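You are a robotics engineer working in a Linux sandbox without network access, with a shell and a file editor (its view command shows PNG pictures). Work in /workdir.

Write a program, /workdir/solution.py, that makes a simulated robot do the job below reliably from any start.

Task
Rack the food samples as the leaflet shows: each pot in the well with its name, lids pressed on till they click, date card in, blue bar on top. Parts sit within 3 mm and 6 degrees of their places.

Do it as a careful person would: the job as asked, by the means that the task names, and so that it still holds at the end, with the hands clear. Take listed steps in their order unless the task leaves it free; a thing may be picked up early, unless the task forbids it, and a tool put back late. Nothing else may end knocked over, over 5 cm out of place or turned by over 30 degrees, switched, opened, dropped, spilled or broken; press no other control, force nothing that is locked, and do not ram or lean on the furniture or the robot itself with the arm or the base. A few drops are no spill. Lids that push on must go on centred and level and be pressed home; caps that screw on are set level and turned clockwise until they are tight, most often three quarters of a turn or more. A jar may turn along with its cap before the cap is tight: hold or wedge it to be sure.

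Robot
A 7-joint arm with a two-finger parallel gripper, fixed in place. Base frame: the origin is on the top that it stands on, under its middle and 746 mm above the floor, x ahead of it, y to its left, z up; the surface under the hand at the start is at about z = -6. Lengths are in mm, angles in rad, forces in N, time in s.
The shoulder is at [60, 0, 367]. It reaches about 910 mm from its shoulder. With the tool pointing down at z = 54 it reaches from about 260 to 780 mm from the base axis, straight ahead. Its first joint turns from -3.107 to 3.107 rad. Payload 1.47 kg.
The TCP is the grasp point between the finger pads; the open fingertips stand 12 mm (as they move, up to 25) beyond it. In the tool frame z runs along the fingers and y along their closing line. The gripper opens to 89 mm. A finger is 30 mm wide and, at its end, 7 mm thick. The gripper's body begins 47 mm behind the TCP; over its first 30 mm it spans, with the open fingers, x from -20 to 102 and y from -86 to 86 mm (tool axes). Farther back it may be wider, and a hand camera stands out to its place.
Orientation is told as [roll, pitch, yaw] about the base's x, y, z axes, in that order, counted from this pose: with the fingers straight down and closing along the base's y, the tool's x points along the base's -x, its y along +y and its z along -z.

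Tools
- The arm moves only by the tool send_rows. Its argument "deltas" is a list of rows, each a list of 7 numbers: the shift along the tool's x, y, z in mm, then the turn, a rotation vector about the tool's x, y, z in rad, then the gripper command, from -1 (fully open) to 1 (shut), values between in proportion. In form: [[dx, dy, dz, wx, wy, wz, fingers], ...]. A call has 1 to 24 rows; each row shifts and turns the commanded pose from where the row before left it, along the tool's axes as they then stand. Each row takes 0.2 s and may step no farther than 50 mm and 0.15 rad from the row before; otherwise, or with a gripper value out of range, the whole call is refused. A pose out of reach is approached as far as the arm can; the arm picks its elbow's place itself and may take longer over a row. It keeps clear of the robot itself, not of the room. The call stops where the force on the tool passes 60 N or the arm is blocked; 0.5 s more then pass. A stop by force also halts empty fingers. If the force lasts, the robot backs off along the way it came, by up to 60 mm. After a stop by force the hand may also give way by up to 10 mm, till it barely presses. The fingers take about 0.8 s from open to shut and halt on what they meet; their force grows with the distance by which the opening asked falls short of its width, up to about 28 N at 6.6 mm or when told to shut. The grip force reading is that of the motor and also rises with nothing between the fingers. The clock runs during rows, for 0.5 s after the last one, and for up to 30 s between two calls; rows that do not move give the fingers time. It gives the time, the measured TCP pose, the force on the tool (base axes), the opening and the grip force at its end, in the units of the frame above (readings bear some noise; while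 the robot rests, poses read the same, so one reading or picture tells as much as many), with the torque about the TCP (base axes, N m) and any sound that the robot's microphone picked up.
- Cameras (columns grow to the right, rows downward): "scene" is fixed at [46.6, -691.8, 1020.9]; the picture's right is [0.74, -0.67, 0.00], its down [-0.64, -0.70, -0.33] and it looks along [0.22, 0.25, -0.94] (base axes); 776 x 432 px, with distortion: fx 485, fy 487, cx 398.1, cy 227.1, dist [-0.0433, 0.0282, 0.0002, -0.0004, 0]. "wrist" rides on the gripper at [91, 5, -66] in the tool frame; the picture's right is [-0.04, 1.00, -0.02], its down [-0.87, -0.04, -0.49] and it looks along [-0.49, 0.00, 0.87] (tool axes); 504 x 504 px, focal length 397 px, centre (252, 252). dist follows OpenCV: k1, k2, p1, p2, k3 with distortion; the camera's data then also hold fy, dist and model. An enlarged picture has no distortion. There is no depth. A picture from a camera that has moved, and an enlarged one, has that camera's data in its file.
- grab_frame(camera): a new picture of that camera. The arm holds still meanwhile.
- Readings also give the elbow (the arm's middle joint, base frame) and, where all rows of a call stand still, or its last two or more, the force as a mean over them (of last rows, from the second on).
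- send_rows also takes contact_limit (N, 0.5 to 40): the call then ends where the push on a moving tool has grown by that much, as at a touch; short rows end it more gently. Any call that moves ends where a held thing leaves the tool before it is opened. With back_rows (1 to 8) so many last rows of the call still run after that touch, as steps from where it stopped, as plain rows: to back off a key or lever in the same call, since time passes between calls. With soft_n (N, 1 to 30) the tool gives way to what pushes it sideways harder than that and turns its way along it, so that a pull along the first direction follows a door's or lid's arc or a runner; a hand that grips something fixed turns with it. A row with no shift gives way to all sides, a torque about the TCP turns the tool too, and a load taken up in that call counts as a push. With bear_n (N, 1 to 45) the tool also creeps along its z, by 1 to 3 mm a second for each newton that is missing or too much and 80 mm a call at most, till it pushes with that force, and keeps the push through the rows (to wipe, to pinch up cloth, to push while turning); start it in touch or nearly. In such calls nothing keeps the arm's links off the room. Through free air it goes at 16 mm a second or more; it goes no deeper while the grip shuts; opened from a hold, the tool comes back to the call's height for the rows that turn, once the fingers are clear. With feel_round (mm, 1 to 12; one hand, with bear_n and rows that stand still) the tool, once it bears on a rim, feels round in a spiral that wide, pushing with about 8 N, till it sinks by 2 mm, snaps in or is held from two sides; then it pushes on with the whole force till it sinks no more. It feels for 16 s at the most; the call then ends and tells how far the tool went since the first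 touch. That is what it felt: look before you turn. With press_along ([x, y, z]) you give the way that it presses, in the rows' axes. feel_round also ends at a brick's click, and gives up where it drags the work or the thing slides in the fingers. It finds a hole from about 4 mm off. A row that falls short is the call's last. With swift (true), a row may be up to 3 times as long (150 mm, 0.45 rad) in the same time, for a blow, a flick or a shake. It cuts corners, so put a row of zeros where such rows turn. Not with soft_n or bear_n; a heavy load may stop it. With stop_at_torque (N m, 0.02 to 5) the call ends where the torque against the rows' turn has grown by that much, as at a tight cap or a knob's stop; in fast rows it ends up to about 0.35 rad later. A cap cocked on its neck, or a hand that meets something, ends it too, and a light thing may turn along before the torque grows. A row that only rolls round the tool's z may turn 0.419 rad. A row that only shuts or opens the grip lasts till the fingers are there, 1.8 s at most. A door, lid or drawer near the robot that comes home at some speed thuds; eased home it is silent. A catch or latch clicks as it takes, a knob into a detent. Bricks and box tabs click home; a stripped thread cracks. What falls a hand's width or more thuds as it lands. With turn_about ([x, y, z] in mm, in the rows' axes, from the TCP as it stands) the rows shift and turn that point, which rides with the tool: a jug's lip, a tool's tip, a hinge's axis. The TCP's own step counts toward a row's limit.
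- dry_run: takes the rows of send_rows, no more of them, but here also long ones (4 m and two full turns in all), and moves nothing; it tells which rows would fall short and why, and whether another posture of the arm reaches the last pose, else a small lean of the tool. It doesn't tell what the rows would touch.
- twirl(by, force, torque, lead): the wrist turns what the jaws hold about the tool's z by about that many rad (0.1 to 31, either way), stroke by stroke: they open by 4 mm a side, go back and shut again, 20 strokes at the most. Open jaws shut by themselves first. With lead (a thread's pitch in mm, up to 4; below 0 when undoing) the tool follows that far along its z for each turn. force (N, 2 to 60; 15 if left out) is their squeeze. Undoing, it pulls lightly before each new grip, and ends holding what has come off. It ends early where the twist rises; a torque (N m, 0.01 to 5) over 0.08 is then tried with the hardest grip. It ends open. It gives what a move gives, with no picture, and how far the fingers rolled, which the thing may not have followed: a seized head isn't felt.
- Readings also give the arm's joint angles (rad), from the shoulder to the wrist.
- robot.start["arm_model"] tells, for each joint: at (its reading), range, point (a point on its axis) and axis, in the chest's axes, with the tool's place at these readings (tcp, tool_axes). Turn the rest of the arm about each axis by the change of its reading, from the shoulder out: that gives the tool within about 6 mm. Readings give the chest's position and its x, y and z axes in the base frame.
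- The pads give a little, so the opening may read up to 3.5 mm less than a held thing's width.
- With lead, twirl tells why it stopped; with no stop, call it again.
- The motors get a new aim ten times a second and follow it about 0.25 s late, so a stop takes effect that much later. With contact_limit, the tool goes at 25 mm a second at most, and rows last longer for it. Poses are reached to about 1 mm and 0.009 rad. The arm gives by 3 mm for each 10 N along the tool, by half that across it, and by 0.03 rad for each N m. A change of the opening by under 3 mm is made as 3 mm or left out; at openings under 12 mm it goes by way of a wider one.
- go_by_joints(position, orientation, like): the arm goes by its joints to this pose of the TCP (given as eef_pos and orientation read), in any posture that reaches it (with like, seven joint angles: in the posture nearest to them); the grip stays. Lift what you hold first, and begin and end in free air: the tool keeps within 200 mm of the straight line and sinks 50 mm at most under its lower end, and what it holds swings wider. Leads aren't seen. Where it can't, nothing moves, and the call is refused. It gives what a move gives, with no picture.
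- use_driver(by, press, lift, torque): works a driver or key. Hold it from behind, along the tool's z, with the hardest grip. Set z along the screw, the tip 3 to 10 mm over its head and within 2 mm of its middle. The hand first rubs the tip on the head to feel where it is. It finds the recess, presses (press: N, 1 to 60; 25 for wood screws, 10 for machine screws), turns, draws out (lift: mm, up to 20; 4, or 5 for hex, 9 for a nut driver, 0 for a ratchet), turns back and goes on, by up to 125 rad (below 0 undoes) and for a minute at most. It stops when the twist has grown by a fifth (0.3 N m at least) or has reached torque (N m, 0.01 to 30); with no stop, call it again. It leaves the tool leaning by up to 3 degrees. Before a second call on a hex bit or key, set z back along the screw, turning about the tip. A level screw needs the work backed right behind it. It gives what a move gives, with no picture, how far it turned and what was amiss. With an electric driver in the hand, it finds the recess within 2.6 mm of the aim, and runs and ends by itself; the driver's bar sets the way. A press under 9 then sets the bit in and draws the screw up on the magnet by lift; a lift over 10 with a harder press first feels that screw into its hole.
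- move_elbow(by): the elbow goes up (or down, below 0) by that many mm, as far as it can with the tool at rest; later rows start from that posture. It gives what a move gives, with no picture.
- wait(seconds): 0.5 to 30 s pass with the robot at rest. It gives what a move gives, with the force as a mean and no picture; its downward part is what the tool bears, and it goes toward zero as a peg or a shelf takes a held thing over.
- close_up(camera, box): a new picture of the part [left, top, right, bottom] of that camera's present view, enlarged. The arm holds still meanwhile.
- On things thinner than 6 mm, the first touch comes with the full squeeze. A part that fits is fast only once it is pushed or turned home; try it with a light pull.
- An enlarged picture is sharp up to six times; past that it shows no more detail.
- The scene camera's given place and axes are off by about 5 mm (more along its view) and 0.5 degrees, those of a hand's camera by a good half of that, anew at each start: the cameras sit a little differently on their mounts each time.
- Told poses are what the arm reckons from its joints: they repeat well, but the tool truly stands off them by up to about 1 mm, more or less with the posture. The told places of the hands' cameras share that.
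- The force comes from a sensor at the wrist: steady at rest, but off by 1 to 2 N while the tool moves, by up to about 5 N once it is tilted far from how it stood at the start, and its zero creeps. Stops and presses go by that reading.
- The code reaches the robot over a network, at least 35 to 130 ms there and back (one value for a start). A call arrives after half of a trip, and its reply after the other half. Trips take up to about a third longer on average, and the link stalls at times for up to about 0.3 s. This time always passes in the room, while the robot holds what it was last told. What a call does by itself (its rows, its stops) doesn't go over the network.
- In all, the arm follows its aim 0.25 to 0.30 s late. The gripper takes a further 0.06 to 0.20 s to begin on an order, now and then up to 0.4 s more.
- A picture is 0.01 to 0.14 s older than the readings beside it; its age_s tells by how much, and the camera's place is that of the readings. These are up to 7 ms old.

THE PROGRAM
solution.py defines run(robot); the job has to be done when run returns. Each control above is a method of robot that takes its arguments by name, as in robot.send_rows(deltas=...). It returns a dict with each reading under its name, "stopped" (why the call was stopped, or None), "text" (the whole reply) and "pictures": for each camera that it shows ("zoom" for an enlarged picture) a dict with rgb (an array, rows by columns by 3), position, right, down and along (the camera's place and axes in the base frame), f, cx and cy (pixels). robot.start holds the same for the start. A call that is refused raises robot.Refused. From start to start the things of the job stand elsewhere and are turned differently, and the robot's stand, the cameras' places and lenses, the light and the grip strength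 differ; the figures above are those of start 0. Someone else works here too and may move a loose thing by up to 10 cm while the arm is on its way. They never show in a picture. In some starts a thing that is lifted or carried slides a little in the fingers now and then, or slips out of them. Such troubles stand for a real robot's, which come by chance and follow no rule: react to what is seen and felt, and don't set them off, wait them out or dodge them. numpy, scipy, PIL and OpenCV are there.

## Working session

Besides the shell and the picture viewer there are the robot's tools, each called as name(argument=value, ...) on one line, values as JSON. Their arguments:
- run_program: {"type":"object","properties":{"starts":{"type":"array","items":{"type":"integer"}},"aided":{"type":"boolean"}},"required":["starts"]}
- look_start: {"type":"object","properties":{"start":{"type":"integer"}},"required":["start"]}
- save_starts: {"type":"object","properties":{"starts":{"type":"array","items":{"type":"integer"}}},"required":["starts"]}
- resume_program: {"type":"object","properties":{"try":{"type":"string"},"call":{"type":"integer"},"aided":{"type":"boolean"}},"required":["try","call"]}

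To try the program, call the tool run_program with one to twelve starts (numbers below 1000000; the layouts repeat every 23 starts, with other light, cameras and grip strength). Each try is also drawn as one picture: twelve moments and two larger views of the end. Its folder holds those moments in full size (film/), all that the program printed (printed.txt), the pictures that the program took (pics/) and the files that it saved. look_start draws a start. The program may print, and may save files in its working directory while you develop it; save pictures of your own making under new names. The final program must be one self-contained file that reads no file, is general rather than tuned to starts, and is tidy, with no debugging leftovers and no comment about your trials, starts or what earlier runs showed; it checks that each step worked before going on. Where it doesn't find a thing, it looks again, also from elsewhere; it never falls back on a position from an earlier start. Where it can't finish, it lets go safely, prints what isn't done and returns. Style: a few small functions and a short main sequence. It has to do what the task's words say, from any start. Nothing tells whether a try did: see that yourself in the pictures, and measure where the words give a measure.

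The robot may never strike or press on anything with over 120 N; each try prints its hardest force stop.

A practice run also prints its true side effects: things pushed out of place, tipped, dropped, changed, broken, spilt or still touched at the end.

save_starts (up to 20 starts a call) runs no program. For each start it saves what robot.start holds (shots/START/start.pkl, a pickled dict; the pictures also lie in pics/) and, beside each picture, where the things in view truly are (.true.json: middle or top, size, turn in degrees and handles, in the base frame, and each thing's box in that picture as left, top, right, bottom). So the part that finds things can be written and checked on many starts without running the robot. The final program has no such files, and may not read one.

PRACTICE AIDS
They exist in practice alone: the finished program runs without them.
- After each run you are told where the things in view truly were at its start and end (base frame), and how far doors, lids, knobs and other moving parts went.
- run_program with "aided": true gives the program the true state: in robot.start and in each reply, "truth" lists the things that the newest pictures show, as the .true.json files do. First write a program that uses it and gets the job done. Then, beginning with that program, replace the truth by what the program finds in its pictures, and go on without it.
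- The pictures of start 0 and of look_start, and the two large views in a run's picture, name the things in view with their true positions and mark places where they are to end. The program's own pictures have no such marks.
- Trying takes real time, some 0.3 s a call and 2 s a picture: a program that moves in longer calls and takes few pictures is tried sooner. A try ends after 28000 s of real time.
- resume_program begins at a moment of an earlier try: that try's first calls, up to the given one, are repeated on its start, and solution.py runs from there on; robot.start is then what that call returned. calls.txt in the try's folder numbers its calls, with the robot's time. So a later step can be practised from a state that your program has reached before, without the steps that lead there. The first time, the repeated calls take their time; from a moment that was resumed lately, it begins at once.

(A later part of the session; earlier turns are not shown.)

```bash
cd /workdir/dev && wc -l src/*.py && cat src/a_motion.py src/b_camera.py
```

```text
  184 src/a_motion.py
  146 src/b_camera.py
  172 src/c_things.py
  157 src/d_find.py
  137 src/e_plan.py
  149 src/f_bench.py
  212 src/g_task.py
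 1157 total
"""Racks the food samples: pots into their wells, lids clicked on, date card in, keeper bar on top.

Lengths are in mm. A pose of the hand is (x, y, z, heading, pitch): the hand camera stands out toward
the heading, the fingers lean that way by the pitch, and their closing line is always level.
"""
from dataclasses import dataclass, field, replace
from itertools import combinations, product

import cv2
import numpy as np
from scipy import ndimage
from scipy.optimize import least_squares, linear_sum_assignment
from scipy.spatial.transform import Rotation

# ---------------------------------------------------------------- the robot

SHOULDER = np.array([60.0, 0.0, 367.0])
WRIST_BACK, WRIST_ASIDE = 247.0, 76.0
WRIST_NEAR, WRIST_FAR = 165.0, 644.0
FULL_OPEN = 88.9
MAX_SPIN = 2.7
UP = np.array([0.0, 0.0, 1.0])


class Trouble(Exception):
    """A step did not work."""


def wrap(angle):
    return (angle + np.pi) % (2 * np.pi) - np.pi


def nearest_turn(yaw, near):
    """The yaw or its opposite, whichever is nearer to another."""
    return near + wrap(2 * (yaw - near)) / 2


def way(angle):
    return np.stack([np.cos(angle), np.sin(angle), 0 * angle], -1)


def turn(yaw, pitch=0.0, roll=0.0):
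    angles = np.stack(np.broadcast_arrays(roll, pitch, yaw), -1)
    return Rotation.from_euler("xyz", angles.reshape(-1, 3)).as_matrix().reshape(*angles.shape, 3)


def axes(pose):
    """The tool's axes (columns) at one pose or at many."""
    return turn(pose[..., 3], -pose[..., 4], np.pi)


def bearing(point):
    """Distance and direction from the arm's first joint."""
    x, y = point[..., 0] - SHOULDER[0], point[..., 1]
    return np.hypot(x, y), np.arctan2(y, x)


def spin(pose):
    """How far the last joint stands from the middle of its range."""
    return wrap(pose[..., 3] - bearing(pose)[1])


def wrist(pose):
    return pose[..., :3] - WRIST_BACK * axes(pose)[..., 2]


def stretch(pose):
    """The distance from the shoulder to the end of the forearm."""
    along, arm = axes(pose)[..., 2], wrist(pose) - SHOULDER
    ahead = np.sum(arm * along, -1)
    aside = np.linalg.norm(arm - ahead[..., None] * along, axis=-1)
    return np.hypot(ahead, aside - WRIST_ASIDE)


def shifted(pose, step):
    return pose + step @ np.eye(3, 5)


def backed(pose, distance):
    return shifted(pose, -distance * axes(pose)[..., 2])


def sweep(start, end, count):
    """Poses from start to end round the base, the last joint keeping off its stop."""
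    ends = [np.r_[bearing(p), p[2], spin(p), p[4]] for p in (start, end)]
    reach, angle, z, twist, pitch = np.linspace(*ends, count).T
    return np.c_[SHOULDER[0] + reach * np.cos(angle), reach * np.sin(angle), z, angle + twist, pitch]


class Arm:
    """Turns poses into rows and keeps the last readings."""

    def __init__(self, robot):
        self.robot = robot
        self.width = FULL_OPEN
        self.sounds = ""
        self.note(robot.start, resync=True)

    def note(self, reply, resync=False):
        self.reply = reply
        self.sounds += str(reply.get("heard", ""))
        self.at = np.array(reply["eef_pos"], float)
        self.axes = turn(*reply["orientation"][::-1]) @ np.diag([-1.0, 1.0, -1.0])
        if resync:
            self.aim, self.aim_axes = self.at, self.axes
        elif reply["stopped"]:
            self.aim = self.at
            if "measured" in reply["stopped"] or np.abs(self.axes - self.aim_axes).max() > 0.015:
                self.aim_axes = self.axes
        return reply["stopped"]

    @property
    def pose(self):
        yaw, pitch, _ = Rotation.from_matrix(self.axes).as_euler("ZYX")
        return np.r_[self.at, yaw, -pitch]

    @property
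    def holds(self):
        return self.reply["opening"] > self.width + (1.5 if self.width else 0.2)

    def row(self, step=(0, 0, 0), twist=(0, 0, 0)):
        return [float(v) for v in (*step, *twist, 1 - 2 * self.width / FULL_OPEN)]

    def rows_to(self, poses, pace):
        """The rows through these poses, and the aim after each."""
        rows, aims, at, now = [], [], self.aim, self.aim_axes
        for pose in np.atleast_2d(poses):
            step, twist = pose[:3] - at, Rotation.from_matrix(now.T @ axes(pose)).as_rotvec()
            count = 1 + int(max(np.linalg.norm(step) / pace, np.linalg.norm(twist) / 0.145))
            for _ in range(count):
                rows.append(self.row(now.T @ step / count, twist / count))
                at, now = at + step / count, now @ Rotation.from_rotvec(twist / count).as_matrix()
                aims.append((at, now))
        return rows, aims

    def send(self, poses, pace=40.0, **options):
        """Moves through the poses; gives the reason of a stop, if there was one."""
        rows, aims = self.rows_to(poses, pace)
        for first in range(0, len(rows), 24):
            self.aim, self.aim_axes = aims[first:first + 24][-1]
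            if self.note(self.robot.send_rows(deltas=rows[first:first + 24], **options)):
                break
        return self.reply["stopped"]

    def move(self, poses, pace=40.0):
        """A move through free air, which has to arrive."""
        stopped = self.send(poses, pace)
        if stopped or np.linalg.norm(self.at - self.aim) > 6:
            self.note(self.reply, resync=True)
            raise Trouble(f"the hand did not arrive ({stopped})")

    def touch(self, pose, force=3.0, pace=4.0):
        """Goes gently toward the pose and tells whether it met something."""
        return bool(self.send(pose, pace, contact_limit=force))

    def stay(self, count=1, **options):
        return self.note(self.robot.send_rows(deltas=[self.row()] * count, **options))

    def rest(self):
        """Lets the arm settle in free air, where it shows how true the reckoned aim is."""
        self.stay()
        self.aim = self.aim + (self.at - self.aim) * np.where(np.abs(self.at - self.aim) > 1.2, 1.0, 0.3)

    def bear(self, force, count=3, **options):
        """Pushes straight down with this force."""
        return self.stay(count, bear_n=force, press_along=(-UP @ self.axes).tolist(), **options)

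    def grip(self, width):
        """Sets the fingers and gives the opening that they came to."""
        self.width = min(width, FULL_OPEN)
        self.stay()
        return self.reply["opening"]

    def unwind(self, pose):
        """Goes to a pose in free air in the plain posture, elbow up."""
        like = [float(bearing(pose)[1]), 0.0, 0.0, 1.8, 0.0, 1.0, float(-spin(pose))]
        angles = Rotation.from_matrix(axes(pose) @ np.diag([-1.0, 1.0, -1.0])).as_euler("xyz")
        try:
            reply = self.robot.go_by_joints(position=pose[:3].tolist(), orientation=angles.tolist(), like=like)
        except self.robot.Refused:
            return self.move(sweep(self.pose, pose, 20)[1:])
        self.aim, self.aim_axes = pose[:3], axes(pose)
        self.note(reply)


# ---------------------------------------------------------------- pictures

PLAN_STEP = 2.0


def fingertip(opening):
    """How far the fingertips stand beyond the TCP; they swing on links of 55 mm."""
    return np.sqrt(55.0 ** 2 - (opening / 2 - 9) ** 2) - 30


def ramp(value, low, high):
    return np.clip((value - low) / (high - low), 0, 1)


class View:
    """A picture of the hand camera. mount corrects its told place (mm) and axes (mrad)."""

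    def __init__(self, picture, tool_axes, opening, mount, white):
        self.picture, self.tool_axes = picture, tool_axes
        self.rgb = np.float32(picture["rgb"] / white)
        self.remount(mount)
        self.clear = self.beside_fingers(opening)

    def remount(self, mount):
        told = np.stack([self.picture[key] for key in ("right", "down", "along")], 1)
        self.eye = self.picture["position"] + self.tool_axes @ mount[:3]
        self.axes = told @ Rotation.from_rotvec(mount[3:] / 1000).as_matrix()

    def beside_fingers(self, opening):
        mask = np.ones(self.rgb.shape[:2], np.uint8)
        for side in (-1, 1):
            corners = [(x, side * (opening / 2 + y), fingertip(opening) - back) for x in (-18, 18)
                       for y, back in ((-2, -3), (10, -3), (-2, 55), (40, 55))]
            pixels = self.project(self.picture["tcp"] + corners @ self.tool_axes.T)
            cv2.fillConvexPoly(mask, cv2.convexHull(pixels.astype(np.int32)), 0)
        return mask

    def project(self, points):
        local = (points - self.eye) @ self.axes
        middle = np.array([self.picture["cx"], self.picture["cy"]]) - 0.5
        return middle + self.picture["f"] * local[..., :2] / np.maximum(local[..., 2:], 1.0)

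    def read(self, pixels):
        """The colours at a table of pixels, and which of them are in plain sight."""
        pixels = np.clip(pixels, -9, 9999).astype(np.float32)
        return (cv2.remap(self.rgb, pixels, None, cv2.INTER_LINEAR, borderMode=cv2.BORDER_REPLICATE),
                cv2.remap(self.clear, pixels, None, cv2.INTER_NEAREST) > 0)

    def colours(self, points):
        rgb, seen = self.read(self.project(points).reshape(-1, points.shape[-2], 2))
        return rgb.reshape(points.shape), seen.reshape(points.shape[:-1])

    def plan(self, height):
        """The picture laid onto the level plane at this height: points, colours, what is in sight."""
        far = (height - self.eye[2]) / min(self.axes[2, 2], -0.3)
        line = np.arange(-0.7 * far - 40, 0.7 * far + 40, PLAN_STEP)
        x, y, _ = self.eye + far * self.axes[:, 2]
        points = np.stack(np.meshgrid(x + line, y + line, height), -1)[:, :, 0]
        return (points, *self.colours(points))

    def edges(self, outline, reach, contrast):
        """Looks across an outline for the picture's edges: their pixels, normals and which were found."""
        points, along, outward = outline
        pixels = self.project(points)
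        normal = (self.project(points + along) - pixels)[:, ::-1] * [1, -1]
        normal /= np.linalg.norm(normal, axis=1, keepdims=True) + 1e-9
        normal[np.sum((self.project(points + outward) - pixels) * normal, 1) < 0] *= -1
        scale = self.picture["f"] / np.median(np.linalg.norm(points - self.eye, axis=1))
        steps = np.arange(-1, 1.001, 0.25 / max(reach * scale, 2)) * max(reach * scale, 2)
        line = pixels[:, None] + steps[:, None] * normal[:, None]
        aside = normal[:, None, ::-1] * [1, -1]
        inner, outer = (np.mean([self.read(line + side * normal[:, None] + k * aside)[0] for k in (-1, 0, 1)], 0)
                        for side in (-1, 1))
        strength = ndimage.gaussian_filter1d(contrast(inner, outer), 2, axis=1, mode="nearest")
        best = np.argmax(strength * (1 - 0.3 * (steps / steps[0]) ** 2), 1)
        rows = np.arange(len(best))
        seen = self.read(line)[1].all(1)
        found = seen & (strength[rows, best] > 1) & (best > 0) & (best < len(steps) - 1)
        return line[rows, best], normal, found, seen


def tones(rgb):
    """Hue in degrees, saturation and brightness."""
    hsv = cv2.cvtColor(np.float32(rgb).reshape(-1, 1, 3), cv2.COLOR_RGB2HSV).reshape(np.shape(rgb))
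    return np.moveaxis(hsv, -1, 0)


def any_step(inner, outer):
    return np.linalg.norm(np.log((outer + 15) / (inner + 15)), axis=-1) / 0.06


def dark_inside(inner, outer):
    return np.log((outer.mean(-1) + 60) / (inner.mean(-1) + 60)) / 0.04


def light_inside(inner, outer):
    return dark_inside(outer, inner)


def tinted(*weights):
    """A contrast for things whose red, green and blue stand out from the ground with these weights."""
    return lambda inner, outer: np.log((inner + 25) / (outer + 25)) @ weights


def circle(middle, radius, angles=np.linspace(0, 2 * np.pi, 36, endpoint=False)):
    """A level circle as an outline: points, directions along it and directions outward."""
    return np.stack([middle + radius * way(angles), way(angles + np.pi / 2), way(angles)])


def stroke(start, end, outward, count=10):
    start, end = np.array(start, float), np.array(end, float)
    points = start + np.linspace(0.08, 0.92, count)[:, None] * (end - start)
    return np.stack(np.broadcast_arrays(points, (end - start) / np.linalg.norm(end - start), outward))


def oblong(middle, a, b, counts=(12, 3)):
    """The outline of a rectangle with the half sides a and b (vectors)."""
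    middle, a, b = np.array(middle, float), np.array(a, float), np.array(b, float)
    return np.hstack([stroke(middle + v - u, middle + v + u, v / np.linalg.norm(v), n)
                      for u, w, n in ((a, b, counts[0]), (b, a, counts[1])) for v in (w, -w)])


def fit(views, model, guess, leeway, reaches):
    """Moves a model's numbers till its outlines lie on the pictures' edges.

    model(numbers, view) gives (outline, contrast) pairs; reaches are the search widths of the rounds.
    Gives the numbers and the share of the visible outline that matches.
    """
    guess = numbers = np.array(guess, float)
    for reach in reaches:
        marks = [[view.edges(outline, reach, contrast) for outline, contrast in model(numbers, view)] for view in views]

        def misses(values):
            return np.concatenate([[]] + [np.sum((view.project(outline[0]) - pixels) * normal, 1)[found]
                                          for view, parts in zip(views, marks)
                                          for (outline, _), (pixels, normal, found, _) in zip(model(values, view), parts)])

        def costs(values):
            miss, width = misses(values), max(0.6, reach / 3)
            return np.r_[np.sign(miss) * np.sqrt(np.log1p((miss / width) ** 2)), (values - guess) / leeway]

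        numbers = least_squares(costs, numbers, x_scale=leeway, max_nfev=15, ftol=1e-4).x
    visible = sum(part[3].sum() for parts in marks for part in parts)
    return numbers, np.sum(np.abs(misses(numbers)) < 1.5) / max(visible, 20)
```

```bash
cd /workdir/dev && cat src/c_things.py src/d_find.py
```

```text
# ---------------------------------------------------------------- the things
# Shapes are given for a rack whose wells are 58 mm apart; all parts share the rack's scale.
# A thing's own frame has its origin under its middle; x runs along the rack and the card, and across the bar.

FOODS = ("stew", "rice", "peas", "beetroot", "custard")
WELL_PITCH, WELL_RADIUS, BLOCK_TOP = 58.0, 20.7, 34.0
SLOT = np.array([0.0, 45.0, 36.0])
WELLS = np.array([[WELL_PITCH * i, 0.0, BLOCK_TOP] for i in range(-2, 3)])
STRIPS = WELLS + [0.0, -38.5, -26.5]
LEAFLET_LEAN = 0.505

# Boxes with rounded corners: x, y, half length, half width, corner radius, bottom, top.
HOLDER = (0, 45, 36.4, 9, 0, 5.8, 36)
SOLIDS = {
    "pot": [(0, 0, 0, 0, 21, 0, 56)],
    "lid": [(0, 0, 0, 0, 24.4, 0, 13.5)],
    "card": [(0, 0, 28, 1.5, 0, 0, 110)],
    "stand": [(0, 0, 40, 22, 0, 0, 24)],
    "bar": [(0, 0, 16, 170, 0, 0, 9), (0, 0, 0, 0, 12, 0, 31)],
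    "rack": [(0, -2, 172, 60, 0, 0, 6), (0, 0, 147, 30, 0, 0, 34), HOLDER,
             (-158, 0, 0, 0, 7, 0, 89), (158, 0, 0, 0, 7, 0, 89)],
    "leaflet": [(0, 0, 210, 4, 0, 0, 297)],
    "robot": [(-3, 48, 138, 173, 0, 68, 100), (0, 0, 0, 0, 105, -20, 100), (60, 0, 0, 0, 70, 100, 430),
              (-110, 180, 0, 0, 40, 100, 1200)],
}
# How a thing is held: its width, the height of the grip on it, and how far the fingertips reach below that.
GRIPS = {"pot": (42.0, 49.5, 19.0), "lid": (48.7, 8.0, 5.5), "card": (3.0, 94.0, 18.0), "bar": (24.0, 21.0, 8.5)}


@dataclass(eq=False)
class Thing:
    name: str
    foot: np.ndarray
    yaw: float = 0.0
    scale: float = 1.0
    pitch: float = 0.0
    roll: float = 0.0
    contents: list = field(default_factory=list)

    @property
    def kind(self):
        return "pot" if self.name in FOODS else self.name

    @property
    def axes(self):
        return turn(self.yaw, self.pitch, self.roll)

    def at(self, points):
        return self.foot + self.scale * np.asarray(points) @ self.axes.T

    def local(self, points):
        return (points - self.foot) @ self.axes / self.scale

    def outline(self, *parts):
        outline = np.hstack(parts)
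        return np.stack([self.at(outline[0]), *(outline[1:] @ self.axes.T)])

    def nudged(self, change):
        """A copy that is moved along its own x, y, z and turned by yaw, pitch and roll."""
        yaw, pitch, roll = np.add([self.yaw, self.pitch, self.roll], change[3:])
        return Thing(self.name, self.foot + turn(self.yaw) @ change[:3], yaw, self.scale, pitch, roll)

    def contents_at(self, place):
        """Where its contents are if it stands at that place."""
        return [replace(part, foot=place.at(self.local(part.foot)), yaw=part.yaw + place.yaw - self.yaw)
                for part in self.contents]

    def settle(self, place):
        for part, moved in zip(self.contents + [self], self.contents_at(place) + [place]):
            part.foot, part.yaw = moved.foot, moved.yaw

    def distance(self, points):
        """How far the points are from the thing; below zero inside it."""
        boxes, local = np.array(SOLIDS[self.kind]), self.local(points)[..., None, :]
        off = np.abs(local[..., :2] - boxes[:, :2]) - boxes[:, 2:4]
        beside = beyond(off[..., 0], off[..., 1]) - boxes[:, 4]
        over = np.maximum(boxes[:, 5] - local[..., 2], local[..., 2] - boxes[:, 6])
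        return self.scale * beyond(beside, over).min(-1)


def beyond(a, b):
    return np.hypot(np.maximum(a, 0), np.maximum(b, 0)) + np.minimum(np.maximum(a, b), 0)


def box_outline(eye, box):
    """The silhouette of a box as seen from the eye."""
    x, y, length, width, _, bottom, top = box
    middle, half = np.array([x, y, (top + bottom) / 2]), np.array([length, width, (top - bottom) / 2])
    faces = np.vstack([np.eye(3), -np.eye(3)])
    shown = faces @ (eye - middle) > np.abs(faces) @ half
    strokes = []
    for front, back in product(faces[shown], faces[~shown]):
        edge, along = middle + (front + back) * half, np.cross(front, back) * half
        if along.any():
            strokes.append(stroke(edge - along, edge + along, front + back, 3 + int(np.abs(along).max() / 4)))
    return np.hstack(strokes)


def drum_outline(eye, heights, radii):
    """The silhouette of a round thing: near side of its foot, its flanks, far side of its top."""
    facing, half = np.arctan2(eye[1], eye[0]), np.arccos(min(radii[0] / np.hypot(*eye[:2]), 1))
    spread = np.linspace(-0.95, 0.95, 20)
    parts = [circle(heights[0] * UP, radii[0], facing + half * spread[1:-1]),
             circle(heights[-1] * UP, radii[-1], facing + np.pi + (np.pi - half) * spread)]
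    for side in way(facing + np.array([-half, half])):
        low, high = (radii[i] * side + heights[i] * UP for i in (0, 1))
        parts.append(stroke(low, high, side, int(heights[1] / 4)))
    return np.hstack(parts if half > 0.3 else parts[1:2])


BLOCK_EDGES = oblong([0, 0, BLOCK_TOP], [146.8, 0, 0], [0, 30, 0], (40, 12))
PLATE_EDGES = oblong([0, -1.5, 5.8], [172, 0, 0], [0, 59.6, 0], (30, 14))
STRIP_EDGES = np.hstack([oblong(strip, [26.5, 0, 0], [0, 3.3, 0], (3, 3)) for strip in STRIPS])
SLOT_EDGES = oblong(SLOT, [29, 0, 0], [0, 2.3, 0], (12, 3))
WELL_EDGES = np.hstack([circle(well, WELL_RADIUS) for well in WELLS])
LEAFLET_EDGES = oblong([0, 0, 150], [210, 0, 0], [0, 0, 148], (12, 10))
FOOD_EDGE = circle(40.3 * UP, 18.3)
RED, BLUE, WOOD = tinted(10, -10, 0), tinted(-10, 0, 10), tinted(35, -35, 0)


def outlines(thing, view):
    """The edges that a thing shows in a view, in its own frame, each with its kind of contrast."""
    eye = thing.local(view.eye)
    if thing.kind == "rack":
        return [(WELL_EDGES, dark_inside), (SLOT_EDGES, dark_inside), (BLOCK_EDGES, any_step),
                (box_outline(eye, HOLDER), BLUE), (STRIP_EDGES, dark_inside), (PLATE_EDGES, any_step)]
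    if thing.kind == "pot":
        far = FOOD_EDGE[:, FOOD_EDGE[2] @ eye < 10]
        return [(drum_outline(eye, (1, 42, 55.8), (19.6, 19.6, 20.3)), any_step), (far, any_step)]
    if thing.kind == "lid":
        return [(drum_outline(eye, (0, 13.2), (24.2, 23.8)), RED)]
    if thing.kind == "leaflet":
        return [(LEAFLET_EDGES, any_step)]
    box = box_outline(eye, SOLIDS[thing.kind][0])
    if thing.kind == "bar":
        return [(box, BLUE), (drum_outline(eye, (9, 30.5), (12, 11.6)), any_step)]
    return [(box, WOOD if thing.kind == "stand" else light_inside)]


def in_sight(points, view, others):
    """Which points no other thing hides from the camera."""
    rays = points + np.geomspace(0.025, 0.7, 30)[:, None, None] * (view.eye - points)
    return np.all([np.ones(len(points))] + [other.distance(rays).min(0) > 1 for other in others], 0)


def refine(thing, views, leeway, reaches=(6, 4, 2, 1.2), hiding=()):
    """Fits a thing to the pictures, within a leeway for its x, y, z, yaw, pitch and roll."""
    shapes = {view: [(shape[:, seen], contrast) for shape, contrast in outlines(thing, view)
                     if (seen := in_sight(thing.at(shape[0]), view, hiding)).any()] for view in views}
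    free = np.eye(6)[np.nonzero(leeway)]

    def model(values, view):
        moved = thing.nudged(values @ free)
        return [(moved.outline(shape), contrast) for shape, contrast in shapes[view]]

    values, match = fit(views, model, np.zeros(len(free)), free @ leeway, reaches)
    return thing.nudged(values @ free), match


def calibrate(views, rack):
    """Fits the rack and the camera's mount together to views from several sides."""
    def model(values, view):
        view.remount(values[5:])
        moved = Thing("rack", values[:3], *values[3:5])
        return [(moved.outline(shape), contrast) for shape, contrast in outlines(moved, view)]

    leeway, values = [20, 20, 20, 0.1, 0.1, 3, 3, 3, 5, 5, 5], [*rack.foot, rack.yaw, rack.scale]
    values, _ = fit(views, lambda *case: model(*case)[:1], values + [0] * 6, leeway, (14, 10, 6))
    values, match = fit(views, lambda *case: model(*case)[:3], [*values[:5]] + [0] * 6, leeway, (6, 4, 3, 1.5, 1.5))
    return Thing("rack", values[:3], *values[3:5]), values[5:], match


# ---------------------------------------------------------------- finding things

# What a thing shows from above: the outline of its top, and the turns to try it in.
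TOPS = {
    "pot": (FOOD_EDGE, [0.0]),
    "lid": (circle(13.2 * UP, 24.3), [0.0]),
    "stand": (oblong([0, 0, 24], [40, 0, 0], [0, 22, 0], (20, 12)), np.arange(0, np.pi, 0.13)),
    "bar": (oblong([0, 0, 9], [0, 170, 0], [16, 0, 0], (30, 12)), np.arange(0, np.pi, 0.05)),
    "rack": (PLATE_EDGES, np.arange(0, np.pi, 0.025)),
}
# The look of that top and its spread: hue, saturation, mottling, and brightness and redness against the table.
LOOKS = {
    "stew": ((24, 0.82, 0.45, -0.35, 0.15), (5, 0.12, 0.10, 0.25, 0.05)),
    "rice": ((43, 0.20, 0.12, 0.10, -0.07), (10, 0.07, 0.05, 0.25, 0.10)),
    "peas": ((95, 0.82, 0.35, -0.50, -0.15), (10, 0.18, 0.15, 0.35, 0.05)),
    "beetroot": ((-25, 0.78, 0.45, -0.55, 0.15), (12, 0.20, 0.25, 0.30, 0.05)),
    "custard": ((48, 0.90, 0.04, 0.38, 0.05), (5, 0.12, 0.05, 0.20, 0.15)),
    "lid": ((4, 0.90, 0.02, 0.33, 0.15), (8, 0.15, 0.06, 0.35, 0.05)),
    "stand": ((33, 0.76, 0.10, 0.05, 0.15), (7, 0.14, 0.40, 0.35, 0.035)),
    "bar": ((215, 0.88, 0.05, 0.25, -0.15), (8, 0.15, 0.20, 0.50, 0.05)),
    "rack": ((0, 0.05, 0.30, 0.00, -0.10), (999, 0.15, 0.50, 0.80, 0.15)),
}


def mean_over(image, seen, kernel):
    """The mean of the visible part under a kernel, and the share that is visible."""
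    kernel, seen = np.float32(kernel) / np.sum(kernel), np.float32(seen)
    share = cv2.filter2D(seen, -1, kernel, borderType=cv2.BORDER_CONSTANT)
    total = cv2.filter2D(np.float32(image) * seen, -1, kernel, borderType=cv2.BORDER_CONSTANT)
    return total / np.maximum(share, 1e-3), share


def ring(inner, outer):
    line = np.arange(-(outer // PLAN_STEP), outer // PLAN_STEP + 1) * PLAN_STEP
    radius = np.hypot(*np.meshgrid(line, line))
    return (radius >= inner) & (radius <= outer)


def peaks(score, least):
    """Places of the local maxima, best first."""
    places = np.argwhere((score > least) & (score == ndimage.maximum_filter(score, 15)))
    return sorted(map(tuple, places), key=lambda place: -score[place])[:80]


def spot_rack(view):
    """Looks for five dark wells in a row, with the blue card holder behind them."""
    points, rgb, seen = view.plan(BLOCK_TOP - 6)
    light = np.log(rgb.min(-1) + 20)
    inside, share = mean_over(light, seen, ring(0, 15))
    hollow = (mean_over(light, seen, ring(23, 28))[0] - inside) * (share > 0.9)
    best, rack = 0.25, None
    for first, last in combinations(peaks(hollow, 0.25), 2):
        span = points[last] - points[first]
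        scale = np.linalg.norm(span) / (4 * WELL_PITCH)
        row = hollow[tuple(np.linspace(first, last, 9).round().astype(int).T)]
        score = min(row[::2].min(), row[::2].min() - row[1::2].max())
        if not 0.8 < scale < 1.2 or score < best:
            continue
        for yaw in np.arctan2(span[1], span[0]) + np.array([0, np.pi]):
            guess = Thing("rack", points[first] + span / 2 - BLOCK_TOP * scale * UP, yaw, scale)
            red, _, blue = view.colours(guess.at(SLOT_EDGES[0]))[0].mean(0)
            if blue > 1.5 * red:
                best, rack = score, guess
    return rack


def spot_leaflet(views, rack):
    """Tries the white sheet in all places behind the rack."""
    grid = np.mgrid[-300:301:15, 60:380:10, -0.5:0.51:0.06].reshape(3, -1).T
    feet, axes_ = rack.at(grid * [1, 1, 0]), turn(rack.yaw + grid[:, 2], 0.0, -LEAFLET_LEAN)
    inner, outer = (feet[:, None] + rack.scale * (LEAFLET_EDGES[0] + off * LEAFLET_EDGES[2]) @ axes_.swapaxes(1, 2)
                    for off in (-11, 11))
    score = np.zeros(len(grid))
    for view in views:
        (paper, seen), (ground, seen_too) = view.colours(inner), view.colours(outer)
        score += np.sum((ramp(tones(ground)[1], 0.1, 0.25) - ramp(tones(paper)[1], 0.1, 0.25)) * (seen & seen_too), 1)
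    best = np.argmax(score)
    leaflet = Thing("leaflet", feet[best], rack.yaw + grid[best, 2], rack.scale, roll=-LEAFLET_LEAN)
    return refine(leaflet, views, (10, 10, 0, 0.05, 0, 0.02), (12, 8, 4))[0]


def outline_scores(rgb, seen, outline, yaws):
    """How well a level outline fits the edges of a plan at each place, and in which turn."""
    light = np.log(rgb + 15)
    slope = np.sum((cv2.Sobel(light, -1, 1, 0) + 1j * cv2.Sobel(light, -1, 0, 1)) ** 2, -1)
    slope *= ndimage.binary_erosion(seen) / (np.abs(slope) + 0.15)
    half = int(np.linalg.norm(outline[0, :, :2], axis=1).max() / PLAN_STEP) + 1
    slope = np.pad(np.dstack([slope.real, slope.imag]).astype(np.float32), [(half, half), (half, half), (0, 0)])
    scores = []
    for yaw in yaws:
        points, _, outward = outline @ turn(yaw).T
        columns, rows = np.round(points[:, :2].T / PLAN_STEP).astype(int) + half
        kernel = np.zeros((2 * half + 1, 2 * half + 1, 2), np.float32)
        np.add.at(kernel, (rows, columns), way(2 * np.arctan2(outward[:, 1], outward[:, 0]))[:, :2] / len(rows))
        scores.append(cv2.matchTemplate(slope, kernel, cv2.TM_CCORR))
    return np.max(scores, 0), np.take(yaws, np.argmax(scores, 0))


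def unlikeness(view, thing):
    """How far the colours at a thing's place are from those that it should have."""
    points, _, outward = TOPS[thing.kind][0]
    inside = view.colours(thing.at(np.vstack([points - depth * outward for depth in (4, 7, 11)])))[0] + 1
    table = np.median(view.colours(thing.at(points + 14 * outward))[0], 0) + 1
    colour = inside.mean(0) if thing.kind == "pot" else np.median(inside, 0)
    hue, saturation, value = tones(colour)
    usual, spread = np.array(LOOKS[thing.name])
    redness = np.clip(np.log(colour[0] / colour[1] * table[1] / table[0]), -0.15, 0.15)
    off = [hue, saturation, inside.mean(1).std() / inside.mean(), np.log(value / table.max()), redness] - usual
    off[0] = (off[0] + 180) % 360 - 180
    return np.sum((off / spread) ** 2)


def sightings(view, rack, kind):
    """Things of this kind that seem to stand on the table in this view, each with a score."""
    outline, yaws = TOPS[kind]
    top = rack.scale * outline[0, 0, 2]
    points, rgb, seen = view.plan(rack.foot[2] + top)
    scores, turns = outline_scores(rgb, seen, outline * rack.scale, yaws)
    for place, name in product(peaks(scores, 0.36), FOODS if kind == "pot" else [kind]):
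        thing = Thing(name, points[place] - top * UP, turns[place], rack.scale)
        if view.colours(thing.at(outline[0]))[1].mean() > (0.9 if kind in ("bar", "rack") else 0.5):
            yield scores[place] - 0.03 * unlikeness(view, thing), thing


def spot(views, rack, kind, others):
    """The things of a kind in these views, surest first; others are known things, which may hide them."""
    found = []
    for view in views:
        for score, thing in sightings(view, rack, kind):
            ray = np.linspace(thing.at([0, 0, TOPS[kind][0][0, 0, 2]]), view.eye, 80)
            if score > 0.33 and all(other.distance(ray).min() > 4 for other in others):
                found.append((score, thing))
    things = []
    for score, thing in sorted(found, key=lambda pair: -pair[0]):
        if all(other.distance(thing.foot) > 10 for other in things):
            thing.score = score  # DEV
            things.append(thing)
    return things


def white_of(view, rack):
    """The colour cast, from the rack's white block."""
    between = (WELLS[:-1] + WELLS[1:]) / 2 + np.array([[[0, y, 0]] for y in (-22, -15, 15, 22)])
    white = np.median(view.colours(rack.at(between))[0], (0, 1))
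    return white / white.mean()


def read_strips(views, rack, white):
    """The food that each well is for, by the colour strip at its name."""
    view = min(views, key=lambda view: max(rack.local(view.eye)[1], -30) - 99 * view.colours(rack.at(STRIPS))[1].sum())
    points = STRIPS[:, None] + np.linspace(-20, 20, 9)[:, None] * [1, 0, 0]
    hue, saturation, _ = tones(np.median(view.colours(rack.at(points))[0], 1) / white)
    usual = np.array([LOOKS[food][0] for food in FOODS])
    apart = (saturation * np.exp(1j * np.radians(hue)))[:, None] - usual[:, 1] * np.exp(1j * np.radians(usual[:, 0]))
    return [FOODS[i] for i in linear_sum_assignment(np.abs(apart) ** 2)[1]]
```

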